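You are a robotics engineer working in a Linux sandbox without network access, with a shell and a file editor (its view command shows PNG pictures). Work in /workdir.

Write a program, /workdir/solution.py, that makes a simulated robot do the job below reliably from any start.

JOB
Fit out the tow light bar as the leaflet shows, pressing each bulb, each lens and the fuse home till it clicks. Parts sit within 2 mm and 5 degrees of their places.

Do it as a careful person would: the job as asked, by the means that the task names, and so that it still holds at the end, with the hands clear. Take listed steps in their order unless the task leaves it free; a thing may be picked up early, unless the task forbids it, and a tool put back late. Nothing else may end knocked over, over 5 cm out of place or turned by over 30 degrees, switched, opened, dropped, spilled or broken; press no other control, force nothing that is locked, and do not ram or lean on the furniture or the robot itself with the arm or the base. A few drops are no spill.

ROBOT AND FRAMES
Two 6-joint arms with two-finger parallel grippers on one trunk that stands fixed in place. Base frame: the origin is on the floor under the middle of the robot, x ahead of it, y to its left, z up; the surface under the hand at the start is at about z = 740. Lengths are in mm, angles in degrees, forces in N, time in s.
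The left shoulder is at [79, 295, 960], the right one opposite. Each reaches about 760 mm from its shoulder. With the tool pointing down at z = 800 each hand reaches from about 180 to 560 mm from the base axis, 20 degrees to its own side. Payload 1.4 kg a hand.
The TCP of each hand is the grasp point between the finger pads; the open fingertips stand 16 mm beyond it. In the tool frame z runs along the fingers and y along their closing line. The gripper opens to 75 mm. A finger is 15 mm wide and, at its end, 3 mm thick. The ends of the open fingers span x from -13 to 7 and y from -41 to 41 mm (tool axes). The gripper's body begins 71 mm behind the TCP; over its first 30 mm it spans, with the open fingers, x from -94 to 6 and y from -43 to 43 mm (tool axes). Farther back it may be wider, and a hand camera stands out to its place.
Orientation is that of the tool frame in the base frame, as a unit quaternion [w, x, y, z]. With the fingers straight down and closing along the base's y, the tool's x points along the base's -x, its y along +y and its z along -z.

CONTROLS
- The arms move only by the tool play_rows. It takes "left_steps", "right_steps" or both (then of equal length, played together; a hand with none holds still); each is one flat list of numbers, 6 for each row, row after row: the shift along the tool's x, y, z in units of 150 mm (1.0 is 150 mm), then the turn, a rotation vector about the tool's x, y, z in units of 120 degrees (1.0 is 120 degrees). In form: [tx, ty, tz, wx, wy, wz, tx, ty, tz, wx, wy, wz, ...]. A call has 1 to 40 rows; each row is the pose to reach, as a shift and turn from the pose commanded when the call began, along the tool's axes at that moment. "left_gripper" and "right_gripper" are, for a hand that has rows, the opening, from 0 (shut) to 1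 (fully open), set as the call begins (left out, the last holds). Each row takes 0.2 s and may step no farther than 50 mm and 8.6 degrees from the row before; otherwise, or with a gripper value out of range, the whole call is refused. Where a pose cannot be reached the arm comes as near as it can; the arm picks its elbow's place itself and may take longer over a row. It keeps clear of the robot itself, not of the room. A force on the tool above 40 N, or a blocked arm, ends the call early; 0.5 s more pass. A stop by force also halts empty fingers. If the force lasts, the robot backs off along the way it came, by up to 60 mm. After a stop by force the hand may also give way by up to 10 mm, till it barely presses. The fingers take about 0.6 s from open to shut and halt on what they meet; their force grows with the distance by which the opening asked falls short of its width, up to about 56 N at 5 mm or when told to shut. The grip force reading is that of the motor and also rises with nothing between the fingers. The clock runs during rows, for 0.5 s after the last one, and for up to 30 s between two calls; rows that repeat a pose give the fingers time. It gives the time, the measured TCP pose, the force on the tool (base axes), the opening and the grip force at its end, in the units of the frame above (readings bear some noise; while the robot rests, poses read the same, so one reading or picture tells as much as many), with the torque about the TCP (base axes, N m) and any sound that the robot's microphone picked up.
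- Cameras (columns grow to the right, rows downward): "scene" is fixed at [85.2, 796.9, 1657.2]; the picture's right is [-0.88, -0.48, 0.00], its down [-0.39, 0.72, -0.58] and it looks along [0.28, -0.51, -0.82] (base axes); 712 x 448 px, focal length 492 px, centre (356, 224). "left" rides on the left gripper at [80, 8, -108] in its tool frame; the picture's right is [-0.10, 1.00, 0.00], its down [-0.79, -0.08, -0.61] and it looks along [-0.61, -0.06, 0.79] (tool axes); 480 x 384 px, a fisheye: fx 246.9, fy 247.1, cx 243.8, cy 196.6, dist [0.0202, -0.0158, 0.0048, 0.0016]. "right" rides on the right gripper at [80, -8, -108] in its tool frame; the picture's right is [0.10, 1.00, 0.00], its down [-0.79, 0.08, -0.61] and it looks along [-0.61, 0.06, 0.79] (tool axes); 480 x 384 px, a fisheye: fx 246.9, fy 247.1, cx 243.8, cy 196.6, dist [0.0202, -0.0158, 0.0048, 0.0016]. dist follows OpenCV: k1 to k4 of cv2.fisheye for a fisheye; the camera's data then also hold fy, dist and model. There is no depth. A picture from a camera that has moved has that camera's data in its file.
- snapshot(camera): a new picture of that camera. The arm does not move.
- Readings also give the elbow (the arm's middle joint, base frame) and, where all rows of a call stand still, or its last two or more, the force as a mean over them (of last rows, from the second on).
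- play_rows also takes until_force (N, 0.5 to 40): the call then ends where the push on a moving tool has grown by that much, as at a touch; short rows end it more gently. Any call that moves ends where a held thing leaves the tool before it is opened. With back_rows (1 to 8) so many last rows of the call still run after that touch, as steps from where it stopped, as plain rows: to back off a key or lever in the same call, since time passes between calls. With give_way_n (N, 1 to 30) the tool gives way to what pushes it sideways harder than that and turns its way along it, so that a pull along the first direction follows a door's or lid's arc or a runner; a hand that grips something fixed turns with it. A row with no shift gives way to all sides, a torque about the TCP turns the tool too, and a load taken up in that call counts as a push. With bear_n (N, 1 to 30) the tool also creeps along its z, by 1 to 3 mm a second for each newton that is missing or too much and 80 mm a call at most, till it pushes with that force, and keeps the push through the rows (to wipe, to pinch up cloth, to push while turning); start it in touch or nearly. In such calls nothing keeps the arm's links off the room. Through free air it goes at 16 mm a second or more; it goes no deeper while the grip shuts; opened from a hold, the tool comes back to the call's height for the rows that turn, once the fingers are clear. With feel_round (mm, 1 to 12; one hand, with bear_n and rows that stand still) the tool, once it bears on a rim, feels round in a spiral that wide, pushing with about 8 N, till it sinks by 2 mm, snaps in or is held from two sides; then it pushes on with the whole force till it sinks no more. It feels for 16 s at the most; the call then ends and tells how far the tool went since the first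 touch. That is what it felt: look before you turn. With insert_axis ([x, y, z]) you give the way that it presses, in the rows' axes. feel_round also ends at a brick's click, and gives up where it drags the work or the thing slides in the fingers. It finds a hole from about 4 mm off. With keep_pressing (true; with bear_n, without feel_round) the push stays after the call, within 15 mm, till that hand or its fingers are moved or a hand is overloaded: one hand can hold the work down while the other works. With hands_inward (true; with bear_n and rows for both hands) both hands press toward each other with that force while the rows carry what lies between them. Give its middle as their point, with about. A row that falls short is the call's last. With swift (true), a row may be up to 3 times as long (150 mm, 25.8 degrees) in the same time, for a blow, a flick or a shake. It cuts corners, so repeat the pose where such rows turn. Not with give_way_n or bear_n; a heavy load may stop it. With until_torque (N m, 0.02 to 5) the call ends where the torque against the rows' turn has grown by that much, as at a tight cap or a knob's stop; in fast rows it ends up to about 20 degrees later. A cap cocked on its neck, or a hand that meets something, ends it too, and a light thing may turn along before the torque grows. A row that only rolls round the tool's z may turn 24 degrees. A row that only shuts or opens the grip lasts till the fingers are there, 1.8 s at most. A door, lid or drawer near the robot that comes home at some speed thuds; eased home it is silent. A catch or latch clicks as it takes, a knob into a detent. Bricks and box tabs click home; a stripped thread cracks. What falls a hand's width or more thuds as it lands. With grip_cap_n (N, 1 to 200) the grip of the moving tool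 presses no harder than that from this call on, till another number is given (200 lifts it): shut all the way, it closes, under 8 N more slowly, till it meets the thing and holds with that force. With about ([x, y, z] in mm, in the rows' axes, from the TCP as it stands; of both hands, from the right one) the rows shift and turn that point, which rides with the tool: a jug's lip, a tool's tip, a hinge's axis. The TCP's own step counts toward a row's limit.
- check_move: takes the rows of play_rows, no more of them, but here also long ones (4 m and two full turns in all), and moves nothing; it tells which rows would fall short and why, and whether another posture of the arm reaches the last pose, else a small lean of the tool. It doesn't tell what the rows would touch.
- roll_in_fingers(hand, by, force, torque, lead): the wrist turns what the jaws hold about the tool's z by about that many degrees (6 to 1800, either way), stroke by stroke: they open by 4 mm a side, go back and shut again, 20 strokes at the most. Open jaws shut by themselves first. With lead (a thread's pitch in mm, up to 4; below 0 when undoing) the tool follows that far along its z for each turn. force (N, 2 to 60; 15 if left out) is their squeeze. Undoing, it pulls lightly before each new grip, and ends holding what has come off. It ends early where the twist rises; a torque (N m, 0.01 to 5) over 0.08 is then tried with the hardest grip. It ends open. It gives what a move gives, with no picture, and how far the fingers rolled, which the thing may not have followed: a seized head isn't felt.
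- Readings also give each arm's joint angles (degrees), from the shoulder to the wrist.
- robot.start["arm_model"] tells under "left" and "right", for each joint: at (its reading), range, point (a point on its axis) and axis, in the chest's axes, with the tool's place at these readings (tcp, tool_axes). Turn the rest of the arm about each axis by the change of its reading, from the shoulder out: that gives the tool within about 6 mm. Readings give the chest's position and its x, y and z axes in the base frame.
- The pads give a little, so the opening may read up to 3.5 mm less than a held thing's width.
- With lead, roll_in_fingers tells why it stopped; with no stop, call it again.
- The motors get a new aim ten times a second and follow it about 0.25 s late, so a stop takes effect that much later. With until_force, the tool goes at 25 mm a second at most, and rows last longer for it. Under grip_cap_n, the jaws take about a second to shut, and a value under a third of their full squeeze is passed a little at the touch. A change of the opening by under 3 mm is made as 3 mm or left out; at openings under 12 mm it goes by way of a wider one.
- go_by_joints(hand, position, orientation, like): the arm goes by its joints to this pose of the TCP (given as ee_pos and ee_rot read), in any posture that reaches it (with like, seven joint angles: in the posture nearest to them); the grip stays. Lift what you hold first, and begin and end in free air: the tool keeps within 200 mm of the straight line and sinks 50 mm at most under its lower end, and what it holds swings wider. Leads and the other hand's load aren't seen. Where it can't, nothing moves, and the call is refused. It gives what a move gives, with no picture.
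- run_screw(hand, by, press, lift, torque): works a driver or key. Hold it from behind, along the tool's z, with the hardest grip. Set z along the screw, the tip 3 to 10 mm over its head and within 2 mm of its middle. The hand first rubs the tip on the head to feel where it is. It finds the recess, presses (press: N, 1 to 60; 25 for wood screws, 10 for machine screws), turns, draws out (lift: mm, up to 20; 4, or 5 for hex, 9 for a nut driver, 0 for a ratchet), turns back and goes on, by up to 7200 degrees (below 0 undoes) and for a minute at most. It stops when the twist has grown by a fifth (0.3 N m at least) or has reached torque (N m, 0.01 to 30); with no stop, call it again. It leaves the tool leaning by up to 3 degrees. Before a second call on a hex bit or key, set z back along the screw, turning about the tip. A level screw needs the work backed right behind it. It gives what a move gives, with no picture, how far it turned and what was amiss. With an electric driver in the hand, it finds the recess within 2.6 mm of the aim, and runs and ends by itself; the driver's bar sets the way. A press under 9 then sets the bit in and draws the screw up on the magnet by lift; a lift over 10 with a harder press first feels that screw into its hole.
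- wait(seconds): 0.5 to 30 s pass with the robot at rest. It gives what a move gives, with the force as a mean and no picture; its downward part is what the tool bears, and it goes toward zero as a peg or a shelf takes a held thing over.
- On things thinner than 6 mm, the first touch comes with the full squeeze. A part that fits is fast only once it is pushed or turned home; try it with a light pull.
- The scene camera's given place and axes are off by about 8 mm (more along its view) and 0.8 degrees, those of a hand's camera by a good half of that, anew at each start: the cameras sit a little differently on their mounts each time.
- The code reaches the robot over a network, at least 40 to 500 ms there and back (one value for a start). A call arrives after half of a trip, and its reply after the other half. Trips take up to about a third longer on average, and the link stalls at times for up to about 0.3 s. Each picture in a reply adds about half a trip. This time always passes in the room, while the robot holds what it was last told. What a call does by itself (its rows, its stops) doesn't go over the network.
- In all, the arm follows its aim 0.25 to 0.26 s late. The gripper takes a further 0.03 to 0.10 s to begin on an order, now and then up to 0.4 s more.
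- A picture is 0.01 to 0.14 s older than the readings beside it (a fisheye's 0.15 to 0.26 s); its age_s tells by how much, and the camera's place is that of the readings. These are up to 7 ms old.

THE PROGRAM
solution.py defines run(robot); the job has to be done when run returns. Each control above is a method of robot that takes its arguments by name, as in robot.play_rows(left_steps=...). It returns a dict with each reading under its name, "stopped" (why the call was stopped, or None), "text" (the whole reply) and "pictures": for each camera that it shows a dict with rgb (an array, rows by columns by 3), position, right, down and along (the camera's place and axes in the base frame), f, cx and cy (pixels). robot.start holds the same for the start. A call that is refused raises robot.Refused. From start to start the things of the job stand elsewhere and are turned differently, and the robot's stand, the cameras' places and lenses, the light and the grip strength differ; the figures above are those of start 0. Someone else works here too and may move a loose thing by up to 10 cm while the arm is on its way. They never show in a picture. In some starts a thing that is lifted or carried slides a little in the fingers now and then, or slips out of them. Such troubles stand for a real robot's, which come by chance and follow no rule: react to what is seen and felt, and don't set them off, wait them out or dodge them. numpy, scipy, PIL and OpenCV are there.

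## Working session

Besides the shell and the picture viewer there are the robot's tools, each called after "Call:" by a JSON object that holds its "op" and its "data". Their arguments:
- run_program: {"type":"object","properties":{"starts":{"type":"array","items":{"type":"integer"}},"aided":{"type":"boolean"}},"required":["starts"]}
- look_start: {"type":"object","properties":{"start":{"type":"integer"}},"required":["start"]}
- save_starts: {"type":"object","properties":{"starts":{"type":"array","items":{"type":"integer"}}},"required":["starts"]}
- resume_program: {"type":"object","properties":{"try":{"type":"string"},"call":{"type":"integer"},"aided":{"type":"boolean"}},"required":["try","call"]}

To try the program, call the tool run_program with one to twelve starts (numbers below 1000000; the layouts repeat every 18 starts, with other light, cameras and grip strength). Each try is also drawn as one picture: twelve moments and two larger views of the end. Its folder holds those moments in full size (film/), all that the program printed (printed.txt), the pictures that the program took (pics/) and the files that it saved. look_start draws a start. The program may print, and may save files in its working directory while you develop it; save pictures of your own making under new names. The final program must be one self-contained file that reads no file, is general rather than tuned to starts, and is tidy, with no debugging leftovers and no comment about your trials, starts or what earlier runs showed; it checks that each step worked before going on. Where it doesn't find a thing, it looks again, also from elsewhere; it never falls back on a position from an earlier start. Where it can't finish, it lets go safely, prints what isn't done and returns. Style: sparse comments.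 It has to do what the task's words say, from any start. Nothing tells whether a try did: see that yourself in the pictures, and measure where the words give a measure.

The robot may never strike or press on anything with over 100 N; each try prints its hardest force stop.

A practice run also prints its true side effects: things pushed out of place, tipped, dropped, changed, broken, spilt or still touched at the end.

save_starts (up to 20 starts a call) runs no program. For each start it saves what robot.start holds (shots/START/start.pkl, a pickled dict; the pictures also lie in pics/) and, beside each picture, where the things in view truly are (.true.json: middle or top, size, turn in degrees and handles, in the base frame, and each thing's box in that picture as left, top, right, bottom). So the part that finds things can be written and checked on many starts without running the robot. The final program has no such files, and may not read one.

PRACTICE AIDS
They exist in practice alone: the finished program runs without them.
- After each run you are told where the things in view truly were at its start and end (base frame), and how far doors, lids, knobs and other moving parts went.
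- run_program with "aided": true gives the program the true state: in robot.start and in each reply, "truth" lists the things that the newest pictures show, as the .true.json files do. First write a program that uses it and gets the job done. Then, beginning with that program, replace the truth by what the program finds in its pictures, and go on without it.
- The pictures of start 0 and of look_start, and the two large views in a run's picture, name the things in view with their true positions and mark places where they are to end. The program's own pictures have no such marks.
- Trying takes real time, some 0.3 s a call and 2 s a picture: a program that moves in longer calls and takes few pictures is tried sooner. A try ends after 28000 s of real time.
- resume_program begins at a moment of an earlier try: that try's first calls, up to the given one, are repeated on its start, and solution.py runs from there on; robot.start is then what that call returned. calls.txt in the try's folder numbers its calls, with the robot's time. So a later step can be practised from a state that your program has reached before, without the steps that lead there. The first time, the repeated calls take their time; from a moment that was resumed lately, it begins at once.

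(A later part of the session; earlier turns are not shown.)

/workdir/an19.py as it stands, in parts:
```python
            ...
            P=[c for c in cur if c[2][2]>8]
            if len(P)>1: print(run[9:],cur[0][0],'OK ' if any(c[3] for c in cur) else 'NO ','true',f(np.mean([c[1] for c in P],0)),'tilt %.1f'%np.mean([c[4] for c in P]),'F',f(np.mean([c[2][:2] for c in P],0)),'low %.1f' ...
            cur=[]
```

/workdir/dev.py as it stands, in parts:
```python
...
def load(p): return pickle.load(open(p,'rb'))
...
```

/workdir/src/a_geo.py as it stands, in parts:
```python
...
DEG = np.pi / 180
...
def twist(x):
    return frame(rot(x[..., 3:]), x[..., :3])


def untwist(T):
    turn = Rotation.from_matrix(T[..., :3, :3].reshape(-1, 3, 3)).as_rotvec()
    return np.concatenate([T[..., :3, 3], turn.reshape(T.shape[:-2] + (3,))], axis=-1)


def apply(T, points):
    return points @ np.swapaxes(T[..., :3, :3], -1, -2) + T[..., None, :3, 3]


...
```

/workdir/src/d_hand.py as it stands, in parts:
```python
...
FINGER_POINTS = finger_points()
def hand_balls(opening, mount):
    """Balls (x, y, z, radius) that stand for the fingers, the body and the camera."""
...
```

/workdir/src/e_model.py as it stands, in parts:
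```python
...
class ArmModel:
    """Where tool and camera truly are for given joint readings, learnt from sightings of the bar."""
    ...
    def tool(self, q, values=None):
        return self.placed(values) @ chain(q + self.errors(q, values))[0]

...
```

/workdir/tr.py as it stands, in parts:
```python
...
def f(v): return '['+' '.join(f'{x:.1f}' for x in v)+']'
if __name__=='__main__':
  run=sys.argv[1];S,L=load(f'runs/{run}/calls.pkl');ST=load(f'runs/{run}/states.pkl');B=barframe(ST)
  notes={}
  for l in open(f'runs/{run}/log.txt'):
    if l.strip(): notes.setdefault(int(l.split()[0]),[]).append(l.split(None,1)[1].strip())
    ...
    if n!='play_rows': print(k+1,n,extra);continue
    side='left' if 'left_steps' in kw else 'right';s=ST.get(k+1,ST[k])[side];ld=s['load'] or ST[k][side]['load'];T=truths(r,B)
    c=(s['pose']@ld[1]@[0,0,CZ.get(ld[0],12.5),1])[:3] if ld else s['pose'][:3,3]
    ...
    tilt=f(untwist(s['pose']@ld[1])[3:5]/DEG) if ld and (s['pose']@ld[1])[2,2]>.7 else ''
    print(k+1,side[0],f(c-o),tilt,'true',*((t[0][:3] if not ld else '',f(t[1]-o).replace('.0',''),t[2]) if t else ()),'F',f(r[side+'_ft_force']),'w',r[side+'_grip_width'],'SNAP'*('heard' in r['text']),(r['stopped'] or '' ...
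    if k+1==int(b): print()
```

```bash
cd /workdir; cat src/d_hand.py; cat src/g_scene.py
```

```text
# ---------------------------------------------------------------- the hand

FULL_OPENING = 75.0
FINGER_FRONT = 6.0
# Sections of a finger in tool axes: z, x of the back edge, inner and outer face beyond the half opening.
FINGER = np.array([[12.5, -5, 0, 2.7], [1.5, -14, -0.2, 4.6], [-13.5, -29, 0.8, 7.2], [-31.5, -48, 2.6, 14.6],
                   [-47.5, -75, 3.7, 21.4], [-55, -94, 4.2, 24], [-72, -94, 4.5, 24]])
FINGERTIP = FINGER[0, 0]
SIGHT = frame(rot([0, -35 * DEG, 0]))   # its z runs from the camera to the fingertips


def finger_outline(opening):
    rows = []
    for side in (1, -1):
        line = [(back, side * (opening / 2 + inner), z) for z, back, inner, _ in FINGER[3::-1]]
        line.append((FINGER_FRONT, side * opening / 2, FINGERTIP))
        line += [(FINGER_FRONT, side * (opening / 2 + outer), z) for z, _, _, outer in FINGER[:5]]
        line = line[::-side]
        rows += [straight(a, b, 5, (1, 0, 0)) for a, b in zip(line, line[1:])]
    return np.vstack(rows)


def cover_hand(view, tool, opening):
    for side in (1, -1):
        sections = [corners((back, FINGER_FRONT), side * (opening / 2 + np.array([inner, outer])), (z,))
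                    for z, back, inner, outer in FINGER]
        for a, b in zip(sections, sections[1:]):
            view.cover(np.vstack([a, b]), tool, 2)
    view.cover(corners((-94, 8), np.linspace(-43, 43, 5), (-64, -110)), tool, 3)


def finger_points():
    """Points on the shut fingers, and the side that each opens to."""
    rows = []
    for z in (12.5, 7, 1.5, -6, -13.5, -22, -31.5, -37, -42, -47.5, -55, -72):
        back, inner, outer = (np.interp(-z, -FINGER[:, 0], FINGER[:, k]) for k in (1, 2, 3))
        for x, side in itertools.product(np.linspace(back, FINGER_FRONT, 3 + int(-back / 18)), (1, -1)):
            rows += [(x, side * y, z, side) for y in (inner, outer)]
    return np.array(rows)


FINGER_POINTS = finger_points()


def hand_balls(opening, mount):
    """Balls (x, y, z, radius) that stand for the fingers, the body and the camera."""
    camera = mount[:3, 3] - 11 * mount[:3, 2]
    body = [(x, y, -82, 15) for x in (-80, -56, -32, -8) for y in (-29, 0, 29)]
    body += [(-44, 0, -115, 32), (-44, 0, -145, 32), (-80, 0, -105, 22), (-44, 0, -185, 65), (*camera, 17)]
    body += [(*(camera + share * ((-14, 0, -135) - camera)), 10) for share in (0.25, 0.5, 0.75)]
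    spread = np.outer(np.r_[FINGER_POINTS[:, 3], np.zeros(len(body))], (0, 0.5, 0, 0))
    return np.vstack([FINGER_POINTS * (1, 1, 1, 0), body]) + np.multiply.outer(opening, spread)


# --------------------------------------------------------------- the scene

TABLE_X, TABLE_Y = (-395.0, 330.0), (-640.0, 600.0)
TABLE = Solid(np.eye(4), TABLE_X, TABLE_Y, (-50, 0))
CELL = 2.0
RACK, LEAFLET = ((-20, 20), (-152.5, 152.5)), ((0, 40), (-216, 216))
RACK_TOP, LEAFLET_LEAN = 19.0, 30 * DEG


def robot_body(base):
    """The robot's mounting plate and shoulders."""
    return [Solid(base, (-200, 165), (-445, 445), (845, 905))] + [
        Solid(base @ shift(60, y), *rod(75, 900, 1020)) for y in (-297, 297)]


def table_grid(step, z):
    return np.stack(np.broadcast_arrays(np.arange(*TABLE_X, step)[:, None], np.arange(*TABLE_Y, step), z), -1)


def sharpness(eyes, points):
    """How well a place is seen: 1 from 250 mm straight above."""
    distance = norm(eyes - points, axis=-1)
    return ((eyes - points)[..., 2] / distance).clip(0) ** 2 * 250 / distance.clip(150)


def room(tools, balls, solids):
    """How near the balls come to any solid, for each pose of the tool."""
    points = apply(tools, balls[..., :3])
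    radii = np.broadcast_to(balls[..., 3], points.shape[:-1])
    gaps = np.full(len(points), 60.0)
    for solid in solids:
        near = solid.distance(tools[:, :3, 3] - 100 * tools[:, :3, 2]) < 200
        gaps[near] = np.minimum(gaps[near], (solid.distance(points[near]) - radii[near]).min(axis=-1))
    return gaps


def plan_view(view, z):
    """The table from above as log colours over that of the wood, and where that is known."""
    pixels = view.pixels(table_grid(CELL, z))
    tone, known = np.log(view.colours(pixels).clip(0) + 12), view.is_free(pixels)
    wood = np.log(np.median(view.rgb[view.free > 0], axis=0) + 12) if view.free.any() else 0
    return tone - wood, known


def peaks(score, least, apart):
    top = cv2.dilate(score, np.ones((2 * int(apart / CELL) + 1,) * 2))
    _, _, _, middles = cv2.connectedComponentsWithStats(((score == top) & (score > least)).astype(np.uint8))
    return middles[1:, ::-1].round().astype(int)


def ring_contrast(plan, known, radius):
    grey, total = (plan @ COOL).astype(np.float32), 0
    for way in circle(1 / CELL, 24)[:, :2]:
        inner, outer = (tuple(-np.round(way * r).astype(int)) for r in (radius - 1, radius + 3))
        step = (np.roll(grey, inner, (0, 1)) - np.roll(grey, outer, (0, 1))).clip(-0.1, 0.2)
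        total = total + step * np.roll(known, outer, (0, 1)) / (24 * 0.2)
    return total


def fit_part(kind, views, pose, reaches, freedom=12.0):
    sigma = [freedom, freedom, 1.0, kind.wobble, kind.wobble, 0.4 if kind.sideways else 0.001]
    return Fit(views, pose, kind.outline, sigma, reaches, 6.0)


def is_overturned(view, place):
    """Whether a cup shows its even, matt underside rather than its patchy mirror."""
    rings = (circle(7, 32, 17), np.vstack([circle(radius, 32, 17) for radius in (13, 15.5, 18)]))
    hole, face = (np.log(view.colours(view.pixels(ring + place * (1, 1, 0))).clip(0) + 12) @ COOL for ring in rings)
    dark, bright = np.percentile(face, (10, 90))
    return dark - np.median(hole) > bright - dark - 0.3


def spot_parts(view, kinds):
    """Guesses at the parts that a view of the bare table shows."""
    level = 15.0
    plan, known = plan_view(view, level)
    grid = table_grid(CELL, level)
    known &= sharpness(view.pose[:3, 3], grid) > 0.12
    for kind in kinds:
        if kind.tint is None:
            spots = peaks(ring_contrast(plan, known, kind.width / 2), 0.35, 16)
        else:
            patches = cv2.morphologyEx(np.uint8(plan @ kind.tint > 0.65), cv2.MORPH_CLOSE, np.ones((3, 3))) * known
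            radii = CELL * cv2.distanceTransform(patches, cv2.DIST_L2, 5)
            spots = [spot for spot in peaks(radii, kind.blob[0], 12) if radii[tuple(spot)] < kind.blob[1]]
        for spot in spots:
            x, y, _ = view.on_level(view.pixels(grid[tuple(spot)]), kind.rest + 3)
            yaws = np.arange(0, 360, 45) * DEG if kind.sideways else [0]
            fit = max((fit_part(kind, [view], kind.resting(x, y, yaw), (7, 4, 2.5, 2)) for yaw in yaws),
                      key=lambda fit: fit.hits)
            if fit.share > 0.25:
                yield Part(kind, fit.pose)


def match_board(evidence, extents, margin, yaws):
    """Where a rectangle fits best on a plan of evidence for it."""
    span = np.arange(-250, 251, CELL)
    cells = np.stack(np.broadcast_arrays(span[:, None], span, 0), -1)
    best = (-np.inf, None)
    for yaw in yaws:
        inside = Solid(spin(yaw), *extents, (-99, 99)).distance(cells)
        behind = (cells @ spin(yaw)[:3, 0] > extents[0][1]) & (margin > 20)
        kernel = (inside < 0) - 1.0 * ((inside >= 0) & (inside < margin) & ~behind)
        score = cv2.filter2D(evidence, -1, kernel, borderType=cv2.BORDER_CONSTANT)
        at = np.unravel_index(np.argmax(score), score.shape)
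        best = max(best, (score[at] / np.sum(inside < 0), shift(*table_grid(CELL, 0)[at]) @ spin(yaw)), key=lambda b: b[0])
    return best[1] if best[0] > 0.35 else None


class Scene:
    def __init__(self, robot_base):
        self.robot_base = robot_base
        self.rack = self.leaflet = None
        self.loose, self.fitted = [], []
        self.kinds = list(KINDS)    # those looked for

    def expect_fallen(self, kind):
        self.kinds += [other for other in FALLEN if other.upright is kind.upright and other not in self.kinds]

    def furniture(self):
        here = np.eye(4)
        solids = [Solid(here, BAR_X, BAR_Y, (0, BAR_TOP), 6),
                  Solid(shift(*HOLDER[:2]), (-7.5, 7.5), (-17.5, 17.5), (0, HOLDER[2]))] + robot_body(self.robot_base)
        solids += [Solid(shift(y=y), (-66, 55), (-15, 15), (0, 13)) for y in (190, -230)]
        for socket in SOCKETS:
            solids += [Solid(shift(*socket), *rod(31, 0, RING_Z + 3)), Solid(shift(*socket), *rod(9.6, 0, SOCKET_TOP))]
        if self.rack is not None:
            solids.append(Solid(self.rack, *RACK, (0, RACK_TOP)))
        if self.leaflet is not None:
            solids.append(Solid(self.leaflet @ frame(rot([0, LEAFLET_LEAN, 0])), (-4, 180), (-220, 220), (-4, 305)))
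        return solids

    def obstacles(self, but=None):
        unknown = [Solid(np.eye(4), (80, 400), (-450, 450), (0, 270))] if self.leaflet is None else []
        return self.furniture() + unknown + self.parts(but)

    def parts(self, but=None):
        return [solid for part in self.loose + self.fitted if part is not but for solid in part.solids()]

    def bare(self, view):
        """The view with only those pixels left that would show the bare table."""
        rows, columns = np.indices(view.free.shape)[:, ::2, ::2]
        ground = view.on_level(np.stack([columns, rows], -1) + 0.5, 0)
        keep = TABLE.distance(ground) < 0.1
        for solid in self.furniture() + [solid for part in self.fitted for solid in part.solids()]:
            keep[keep] = ~solid.hides(view.pose[:3, 3], ground[keep], 1.5)
        view = copy.copy(view)
        view.free = view.free & keep.repeat(2, axis=0).repeat(2, axis=1)
        return view

    def place_furniture(self, views):
        known, self.rack, self.leaflet = (self.rack, self.leaflet), None, None
        tan = pale = weight = 0
        for view in map(self.bare, views):
            (high, shown), (low, _) = plan_view(view, RACK_TOP), plan_view(view, 0)
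            trust = shown * sharpness(view.pose[:3, 3], table_grid(CELL, 0)) ** 2
            tan = tan + trust * ((high[..., 0] > 0.3) & (np.abs(high[..., 2] - high[..., 0]) < 0.3))
            pale = pale + trust * (low[..., 2] > 0.65)
            weight = weight + trust
        behind = table_grid(CELL, 0)[..., 0] > BAR_X[1]
        found = (match_board(tan / (weight + 1e-3), RACK, 8, np.arange(-30, 30.1, 1) * DEG),
                 match_board(pale / (weight + 1e-3) * behind, LEAFLET, 25, np.arange(-30, 30.1, 1.5) * DEG))
        self.rack, self.leaflet = (old if new is None else new for old, new in zip(known, found))

    def shown(self, view, part):
        """The share of a part's outline that stands out against the bare table."""
        edges = apply(part.pose, part.kind.outline(view, part.pose)[:, :3])
        shown = view.is_free(view.pixels(edges))
        for other in self.loose:
            if other.belief > 1 and 30 < norm(other.place - part.place) < 150:
                for solid in other.solids():
                    shown &= ~solid.hides(view.pose[:3, 3], edges)
        return shown.mean()

    def update(self, views):
        """Adds what the views show, and weighs each loose part by how well its outline fits."""
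        views = [self.bare(view) for view in views]
        spotted = [list(spot_parts(view, self.kinds)) for view in views]
        for guess in itertools.chain(*spotted):
            if not any(part.is_like(guess) for part in self.loose):
                self.loose.append(copy.copy(guess))
        for part in self.loose:
            belief, part.clarity = min(part.belief, 1.5), 0.0
            for view, guesses in zip(views, spotted):
                sharp = min(sharpness(view.pose[:3, 3], part.place), 0.8)
                shown = self.shown(view, part) if sharp > 0.1 and not part.on_bar else 0
                if shown > 0.3:
                    starts = [part.pose] + [guess.pose for guess in guesses if part.is_like(guess)]
                    fit = max((fit_part(part.kind, [view], start, (5, 3, 2, 2), 4.0) for start in starts),
                              key=lambda fit: fit.hits)
                    if CUP_OVERTURNED in self.kinds and part.kind in (CUP, CUP_OVERTURNED) and shown > 0.7:
                        fit.share *= is_overturned(view, fit.pose[:3, 3]) == (part.kind is CUP_OVERTURNED)
                    belief += 6 * (fit.share / shown - 0.38) * shown * min(sharp / 0.3, 1)
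                    if fit.share / shown > 0.4 and fit.share * sharp > max(part.clarity, 0.1):
                        part.clarity, part.pose = fit.share * sharp, fit.pose
            part.belief = belief
        parts, self.loose = self.loose, []
        for part in sorted(parts, key=lambda part: -part.belief):
            if part.belief > 0.3 and not any(part.overlaps(other) for other in self.loose):
                self.loose.append(part)
```

```bash
cd /workdir; cat > an44.py <<'E'
from tr import *
import collections
R=collections.defaultdict(list)
for r in sorted(glob.glob('runs/0[2-9][0-9]_*')):
    if r[5:8] not in sys.argv[1:]: continue
    S,L=load(r+'/calls.pkl');ST=load(r+'/states.pkl');cur=None
    for l in open(r+'/log.txt'):
        w=l.replace('[',' ').replace(']',' ').split()
        if len(w)<2: continue
        if w[1]=='MOVE': cur=w[2];fresh=True
        if w[1]=='at' and fresh:
            fresh=False;k=int(w[0]);n,kw,x=L[k-1];side='left' if 'left_steps' in kw else 'right';s=ST[k][side]
            low=apply(s['pose'],hand_balls(x[side+'_grip_width'],s['mount'])[:len(FINGER_POINTS),:3])[:,2].min()
            F=x[side+'_ft_force'][2];R[cur].append((float(w[4]),F,low))
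            if F>3 or abs(float(w[4]))>3: print(r[5:],k,cur,side[0],w[2:5],'Fz',F,'low %.1f'%low,f(s['pose'][:2,3]))
for k,v in R.items():
    v=np.array(v);print(k,len(v),'dz',np.percentile(v[:,0],[5,50,95]),'F',np.percentile(v[:,1],[5,50,95]),'low',np.percentile(v[:,2],[5,50,95]))
E
python an44.py 022 023 024 025
```

```text
022_start9 96 fuse r ['-0.5', '-0.5', '1.0'] Fz 3.3 low 2.9 [-273.6 -424.7]
023_start22 240 cup r ['-0.7', '-1.3', '-3.4'] Fz -0.2 low 5.0 [-227.9 334.2]
023_start30 425 bulb r ['2.7', '3.4', '3.5'] Fz 1.9 low 6.0 [-72.4 -124.9]
023_start31 537 bulb l ['6.2', '-0.8', '5.7'] Fz 1.5 low 7.3 [62.4 115.1]
023_start31 629 bulb l ['3.7', '-0.4', '4.1'] Fz 0.5 low 6.3 [61.9 111.1]
024_start27 322 fuse r ['5.0', '-0.1', '4.0'] Fz 0.7 low 5.4 [67.8 -251.4]
025_start20 183 fuse r ['-0.2', '-0.5', '-0.2'] Fz 3.6 low 2.1 [-275.3 -41.4]
025_start31 119 fuse r ['0.5', '-0.6', '5.1'] Fz 4.5 low 7.0 [-229.6 -360.3]
025_start31 150 fuse r ['0.7', '0.1', '5.2'] Fz 4.8 low 6.7 [-231.4 -359.4]
025_start31 182 fuse r ['-0.1', '-0.7', '6.4'] Fz 5.8 low 8.4 [-227.7 -361.9]
025_start31 213 fuse r ['-0.4', '-0.2', '5.1'] Fz 4.1 low 7.2 [-230.7 -358.5]
025_start31 245 fuse r ['-0.3', '-0.4', '3.9'] Fz 5.0 low 7.0 [-235.3 -360.4]
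025_start31 277 fuse r ['0.8', '0.7', '5.3'] Fz 9.9 low 7.0 [-310.1 -276.7]
025_start31 307 fuse r ['-0.3', '-0.4', '5.0'] Fz 8.0 low 6.9 [-313.4 -274.8]
025_start31 339 fuse r ['-0.3', '-0.1', '5.4'] Fz 7.9 low 7.1 [-313.4 -275.9]
025_start31 370 fuse r ['0.9', '-0.3', '1.6'] Fz 19.5 low 4.4 [-315.1 -281.8]
025_start31 437 fuse r ['0.6', '-0.4', '2.2'] Fz 3.5 low 4.0 [-195.4 -60.7]
fuse 100 dz [-1.3  0.   5.1] F [-0.5  0.5  5. ] low [0.4 2.1 7. ]
red 30 dz [-1.  -0.2  1. ] F [-0.9  0.   1.1] low [ 8.  10.7 17.1]
cup 67 dz [-1.4 -0.2  1.2] F [-0.7  0.1  0.8] low [4.2 6.6 9.2]
bulb 129 dz [-1.2 -0.1  2.3] F [-0.7  0.3  1.5] low [0.9 3.4 5.2]
white 22 dz [-1.5 -0.2  0.8] F [-0.7  0.1  0.9] low [ 8.8 10.7 18.7]
amber 26 dz [-0.9 -0.2  0.6] F [-0.5  0.2  0.8] low [ 8.6 10.8 12.3]
```

```bash
cd /workdir; python - <<'E'
from tr import *
np.set_printoptions(precision=2,suppress=True,linewidth=200)
ref=load('runs/025_start31/states.pkl');q=ref[119]['right']['q'];q2=ref[447]['right']['q']
for r,ks in (('023_start31',(80,400,900)),('024_start31',(80,200)),('025_start31',(12,20,26,40,74,119,447))):
    S,L=load(f'runs/{r}/calls.pkl');ST=load(f'runs/{r}/states.pkl')
    m=ArmModel(S,'right')
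    for k in ks:
        s=ST[min(k,max(ST))]['right'];m.values=s['values'];m.guess=s['guess']
        mt=inv(twist(s['values'][18:]))@s['mount']
        print(r,k,m.tool(q)[:3,3],m.tool(q2)[:3,3],'mount',mt[:3,3],untwist(inv(ref[0]['right']['mount'])@mt)[3:]/DEG,'dm',s['values'][18:21],s['values'][21:]/DEG)
        print('    off',s['values'][6:12]/DEG,'sag',s['values'][12:18]/DEG,'base',s['values'][3:6]/DEG)
E
grep " sight right" runs/023_start31/log.txt; sed -n 1,78p src/c_bar.py; sed -n 1,63p src/i_survey.py
```

```text
023_start31 80 [-224.41 -362.     12.7 ] [  -5.72 -243.82   84.  ] mount [  82.76   -6.66 -107.29] [0. 0. 0.] dm [ 0.33  0.02 -0.06] [ 0.06 -0.13 -0.12]
    off [ 0.   -0.03  0.47 -5.5  -1.51 -2.36] sag [0.   0.08 0.04 0.3  0.01 0.  ] base [-0.18 -0.72  0.52]
023_start31 400 [-225.87 -361.46   13.36] [  -7.01 -244.3    84.71] mount [  82.76   -6.66 -107.29] [ 0.  0. -0.] dm [ 0.36 -0.   -0.03] [ 0.04 -0.12 -0.1 ]
    off [ 0.   -0.1   0.03 -5.33 -1.46 -2.54] sag [ 0.    0.06 -0.    0.34  0.05  0.  ] base [-0.17 -0.81  0.33]
023_start31 900 [-225.94 -361.09   13.32] [  -7.3  -244.24   84.58] mount [  82.76   -6.66 -107.29] [0. 0. 0.] dm [ 0.35  0.05 -0.01] [-0.   -0.14 -0.16]
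    off [ 0.    0.11 -0.01 -5.38 -1.52 -2.55] sag [ 0.    0.07 -0.01  0.39  0.05  0.  ] base [-0.14 -0.8   0.27]
024_start31 80 [-224.95 -361.84   12.67] [  -5.92 -243.91   83.55] mount [  82.82   -6.65 -107.25] [-0.04 -0.    0.01] dm [ 0.37  0.07 -0.12] [ 0.09 -0.1  -0.16]
    off [ 0.   -0.02  0.23 -5.49 -1.48 -2.32] sag [ 0.    0.08 -0.    0.32  0.04  0.  ] base [-0.18 -0.69  0.5 ]
024_start31 200 [-225.99 -361.46   13.52] [  -7.15 -244.26   84.28] mount [  82.82   -6.65 -107.25] [-0.04 -0.    0.01] dm [ 0.35  0.06 -0.16] [ 0.04 -0.12 -0.16]
    off [ 0.    0.01 -0.1  -5.25 -1.49 -2.46] sag [ 0.    0.07 -0.01  0.36  0.07  0.  ] base [-0.22 -0.67  0.36]
025_start31 12 [-241.03 -366.1    26.51] [ -19.06 -251.45   93.63] mount [  82.9    -6.64 -108.03] [0.04 0.03 0.24] dm [ 0.07 -0.02  0.03] [ 0.32  0.04 -0.15]
    off [ 0.    1.73 -2.54 -2.16  0.48 -4.29] sag [ 0.   -0.13  0.02 -0.01 -0.04  0.  ] base [ 0.93 -0.78 -4.36]
025_start31 20 [-230.93 -361.94   22.33] [ -10.42 -246.27   89.97] mount [  82.9    -6.64 -108.03] [0.04 0.03 0.24] dm [ 0.37 -0.07 -0.01] [ 0.03 -0.1  -0.06]
    off [ 0.    1.45 -1.4  -4.   -1.39 -3.19] sag [ 0.    0.06  0.05  0.09 -0.15  0.  ] base [ 3.06 -2.58 -2.93]
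025_start31 26 [-228.68 -361.43   20.53] [  -8.77 -244.91   88.66] mount [  82.9    -6.64 -108.03] [0.04 0.03 0.24] dm [ 0.39 -0.06  0.04] [-0.04 -0.28 -0.05]
    off [ 0.    0.9  -0.95 -4.44 -1.44 -2.97] sag [ 0.    0.04  0.05  0.09 -0.17  0.  ] base [ 3.17 -3.15 -2.69]
025_start31 40 [-228.01 -361.27   20.01] [  -8.4  -244.55   88.24] mount [  82.9    -6.64 -108.03] [0.04 0.03 0.24] dm [ 0.36 -0.08  0.01] [-0.01 -0.27 -0.03]
    off [ 0.    0.77 -0.78 -4.56 -1.46 -2.89] sag [ 0.    0.04  0.06  0.15 -0.11  0.  ] base [ 3.25 -3.26 -2.62]
025_start31 74 [-228.01 -361.27   20.01] [  -8.4  -244.55   88.24] mount [  82.9    -6.64 -108.03] [0.04 0.03 0.24] dm [ 0.36 -0.08  0.01] [-0.01 -0.27 -0.03]
    off [ 0.    0.77 -0.78 -4.56 -1.46 -2.89] sag [ 0.    0.04  0.06  0.15 -0.11  0.  ] base [ 3.25 -3.26 -2.62]
025_start31 119 [-229.45 -360.62   19.74] [  -9.94 -244.62   88.39] mount [  82.9    -6.64 -108.03] [0.04 0.03 0.24] dm [ 0.43 -0.08 -0.01] [-0.02 -0.27 -0.04]
    off [ 0.    0.8  -1.04 -4.18 -1.55 -2.97] sag [ 0.    0.06  0.07  0.19 -0.09  0.  ] base [ 3.36 -3.25 -2.69]
025_start31 447 [-229.4  -360.31   18.88] [ -10.28 -244.63   87.47] mount [  82.9    -6.64 -108.03] [0.04 0.03 0.24] dm [ 0.61 -0.02  0.05] [-0.08 -0.36 -0.1 ]
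    off [ 0.    0.66 -1.19 -4.22 -1.68 -2.89] sag [0.   0.06 0.03 0.33 0.06 0.  ] base [ 3.52 -3.37 -2.67]
39 sight right 269 0.54 177 [2.4 16.0 5.1]
42 sight right 236 0.50 170 [-8.9 -3.4 -0.8]
45 sight right 121 0.57 102 [-7.0 3.9 -4.2]
48 sight right 207 0.58 183 [-0.1 -0.1 -4.7]
50 sight right 98 0.49 78 [10.3 7.2 10.6]
52 sight right 54 0.52 42 [2.7 2.2 5.6]
54 sight right 117 0.57 115 [3.3 -0.2 -2.8]
56 sight right 211 0.50 176 [1.9 -2.7 4.8]


# ----------------------------------------------------------------- the bar

PITCH, BAR_TOP, SOCKET_TOP, RING_Z = 85.0, 38.9, 53.8, 41.9
BAR_X, BAR_Y = (-48.3, 37.3), (-279.4, 229.8)
HOLDER = np.array([0.0, -244.8, 53.7])
SOCKETS = np.array([[0, (i - 2) * PITCH, 0] for i in range(5)], float)


def bar_creases():
    rows = []
    front = dict(face=(-1, 0, 0))
    for i, socket in enumerate(SOCKETS):
        rows += [round_crease(socket + RING_Z * UP, 28.16, 24, GREY, sense, 2.77) for sense in (1, -1)]
        rows.append(round_crease(socket + SOCKET_TOP * UP, 6.98, 12, GREY))
        left = 204.8 - 98.81 * i
        stripe = [(-48.2, left, 32.1), (-48.2, left - 64.3, 32.1), (-48.2, left - 64.3, 17.4), (-48.2, left, 17.4)]
        rows += [straight(stripe[k], stripe[(k + 1) % 4], 6 - 2 * (k % 2), -COOL, **front) for k in range(4)]
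    (near, far), (right, left), z = BAR_X, BAR_Y, BAR_TOP - 3
    rows += [straight((far - 3, right + 8, z), (far - 3, left - 8, z), 50, -COOL, radius=3),
             straight((far - 8, left - 3, z), (near + 8, left - 3, z), 10, -COOL, radius=3, face=(0, -1, 0)),
             straight((near + 8, right + 3, z), (far - 8, right + 3, z), 10, -COOL, radius=3, face=(0, 1, 0))]
    block = HOLDER[:2] + np.array([(-7.5, 17.45), (-7.5, -17.45), (7.5, -17.45), (7.5, 17.45)])
    for a, b in zip(block, np.roll(block, -1, axis=0)):
        out, n = np.cross(np.r_[unit(b - a), 0], UP), int(norm(b - a) / 3.4)
        rows += [straight(np.r_[a, BAR_TOP], np.r_[b, BAR_TOP], n, GREY, face=out),
                 straight(np.r_[a, HOLDER[2]], np.r_[b, HOLDER[2]], n, GREY, face=-out)]
    return np.vstack(rows)


BAR_CREASES = bar_creases()


def fit_bar(view, pose, sigma, reaches, solids=()):
    eye = view.eye(pose)
    edges = seen_from(eye, BAR_CREASES)
    keep = view.is_free(view.pixels(edges[:, :3], pose)) & (norm(edges[:, :3] - eye, axis=1) < 520)
    for solid in solids:
        keep &= ~solid.hides(eye, edges[:, :3], 1.0)
    return Fit([view], pose, lambda *_: edges[keep], sigma, reaches)


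def is_covered(view, socket):
    """Whether the white floor round a socket is hidden by the dark mirror of a cup."""
    floor = socket + np.vstack([circle(radius, 36, BAR_TOP) for radius in (14, 17, 20)])
    floor = floor[~Solid(shift(*socket), *rod(11, 0, SOCKET_TOP + 1)).hides(view.pose[:3, 3], floor, 2)]
    inside, around = (view.colours(pixels[view.is_free(pixels)])[:, 2]
                      for pixels in map(view.pixels, (floor, socket + circle(35, 48, BAR_TOP))))
    return min(len(inside), len(around)) > 15 and np.mean(inside < 0.3 * np.percentile(around, 75)) > 0.1


def ring_pairs(view):
    """Pairs of neighbouring black rings, best first, from a plan view at their height."""
    cell, xs, ys = 2.0, np.arange(-260, 260, 2.0), np.arange(-700, 700, 2.0)
    grid = np.stack(np.broadcast_arrays(xs[:, None], ys, RING_Z), -1)
    plan = (view.colours(view.pixels(grid)) @ COOL).astype(np.float32)
    radius = cell * np.hypot(*(np.indices((37, 37)) - 18))
    ring = -np.exp(-((radius - 28) / 4) ** 2) - 0.7 * (radius < 9)
    match = cv2.matchTemplate(plan, ring.astype(np.float32), cv2.TM_CCOEFF)
    peaks = np.argwhere(match == cv2.dilate(match, np.ones((21, 21))))
    peaks = peaks[np.argsort(-match[tuple(peaks.T)])[:25]]
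    centres, scores = grid[tuple(peaks.T + 18)], match[tuple(peaks.T)]
    pairs = [(min(scores[i], scores[k]), i, k) for i, k in itertools.permutations(range(len(peaks)), 2)
             if 68 < centres[k, 1] - centres[i, 1] < 104 and abs(centres[k, 0] - centres[i, 0]) < 30]
    return [(centres[i], centres[k]) for _, i, k in sorted(pairs, reverse=True)]


def search_bar(view):
    """Fits of the bar, a socket apart from each other, when the view's pose is only roughly known."""
    eye, guesses = view.pose[:3, 3], [np.eye(4)]
    for a, b in ring_pairs(view)[:3]:
        a, b = (eye + (p - eye) * PITCH / norm(b - a) for p in (a, b))
        turn = spin(np.arctan2(a[0] - b[0], b[1] - a[1]))
        guesses += [shift(*a) @ turn @ shift(*-(socket + RING_Z * UP)) for socket in SOCKETS[:4]]
    sigma = [10, 10, 10, 0.05, 0.05, 0.05]
    best = max((fit_bar(view, guess, sigma, (8, 5, 3, 2)) for guess in guesses), key=lambda fit: fit.hits)
    return [fit_bar(view, best.pose @ shift(y=n * PITCH), sigma, (6, 4, 3, 2, 1.5, 1.5)) for n in range(-3, 4)]


def route(arm, scene, goal, opening):
    """Joint waypoints to the goal, drawing the arm in and up as far as is needed."""
    solids, balls = scene.obstacles() + [TABLE], arm.balls(opening)
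    for share in (0, 0.2, 0.4, 0.7, 1):
        stops = [arm.q] + [q + share * (tucked(q[0]) - q) for q in (arm.q, goal)] + [goal]
        path = np.vstack([np.linspace(a, b, n) for a, b, n in zip(stops, stops[1:], (10, 50, 10))])
        gaps = np.minimum(room(arm.model.tool(path), balls, solids), room(arm.aim_at(path), balls, robot_body(np.eye(4))))
        if gaps.min() >= min(25, gaps[0] - 4, gaps[-1] - 4):
            break
    return stops[1:] if share else [goal]


class Lookouts:
    """Safe postures to take pictures from."""

    def __init__(self, arm, scene, random):
        low, high = (-70, 200, -110, -100, -35), (95, 640, 110, 100, 40)
        swivel, reach, height, turn, tilt = random.uniform(low, high, (4000, 5)).T
        swivel = arm.outward * swivel * DEG
        places = np.c_[reach * np.cos(swivel), reach * np.sin(swivel), height]
        q = joints_for(frame(tool_axes(swivel + turn * DEG, tilt * DEG), places))
        q = q[(joint_room(q) > 8 * DEG) & (np.abs(q[:, 4]) < 30 * DEG)]
        tools = arm.model.tool(q)
        safe = room(tools, arm.balls(FULL_OPENING), scene.obstacles()) > 45
        self.q = q[safe & (tools[:, 1, 3] > TABLE_Y[0]) & (tools[:, 1, 3] < TABLE_Y[1])]
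        self.cameras = arm.model.tool(self.q) @ arm.model.mount()
        self.solids = scene.furniture() + [solid for part in scene.fitted for solid in part.solids()]
        self.lens = View(arm.robot.start["pictures"][arm.side], arm.model.mount())
        cover_hand(self.lens, np.eye(4), FULL_OPENING)
        self.lens.free = cv2.erode(self.lens.free, np.ones((41, 41)), borderValue=0)

    def sight(self, points, cameras, solids=()):
        """How well each camera shows each point."""
        eyes = cameras[:, None, :3, 3]
        shown = self.lens.is_free(self.lens.pixels(apply(inv(cameras), points), self.lens.pose))
        for solid in solids:
            near = solid.distance(points) < 130
            shown[:, near] &= ~solid.hides(eyes, points[near])
        return shown * sharpness(eyes, points)

    def for_bar(self, known):
        """A posture that shows much of the bar and differs from the known ones."""
        worth = self.sight(BAR_CREASES[::7, :3], self.cameras).clip(0, 1.2).sum(axis=1)
        novelty = np.min([norm((self.q - q) * (2, 1.5, 1, 1, 1.5, 0.6), axis=1) for q in known], axis=0)
        return self.q[np.argmax(np.minimum(worth, (0.55 if len(known) > 1 else 0.9) * worth.max()) * novelty)]

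    def covering(self, points, views, most):
        """Postures that, with the views at hand, show each point about twice."""
        need = np.full(len(points), 1.2)
        for view in views:
            need -= self.sight(points, view.pose[None], self.solids)[0].clip(0, 0.6)
        gains, chosen = self.sight(points, self.cameras, self.solids).clip(0, 0.6), []
        for _ in range(most):
            worth = np.minimum(gains, need.clip(0)).sum(axis=1)
            best = np.argmax(worth)
            if worth[best] < 0.015 * len(points):
                break
            chosen.append(self.q[best])
            need = need - gains[best]
            gains[norm(self.cameras[:, :3, 3] - self.cameras[best, :3, 3], axis=1) < 80] = 0
        return sorted(chosen, key=lambda q: q[0])
```

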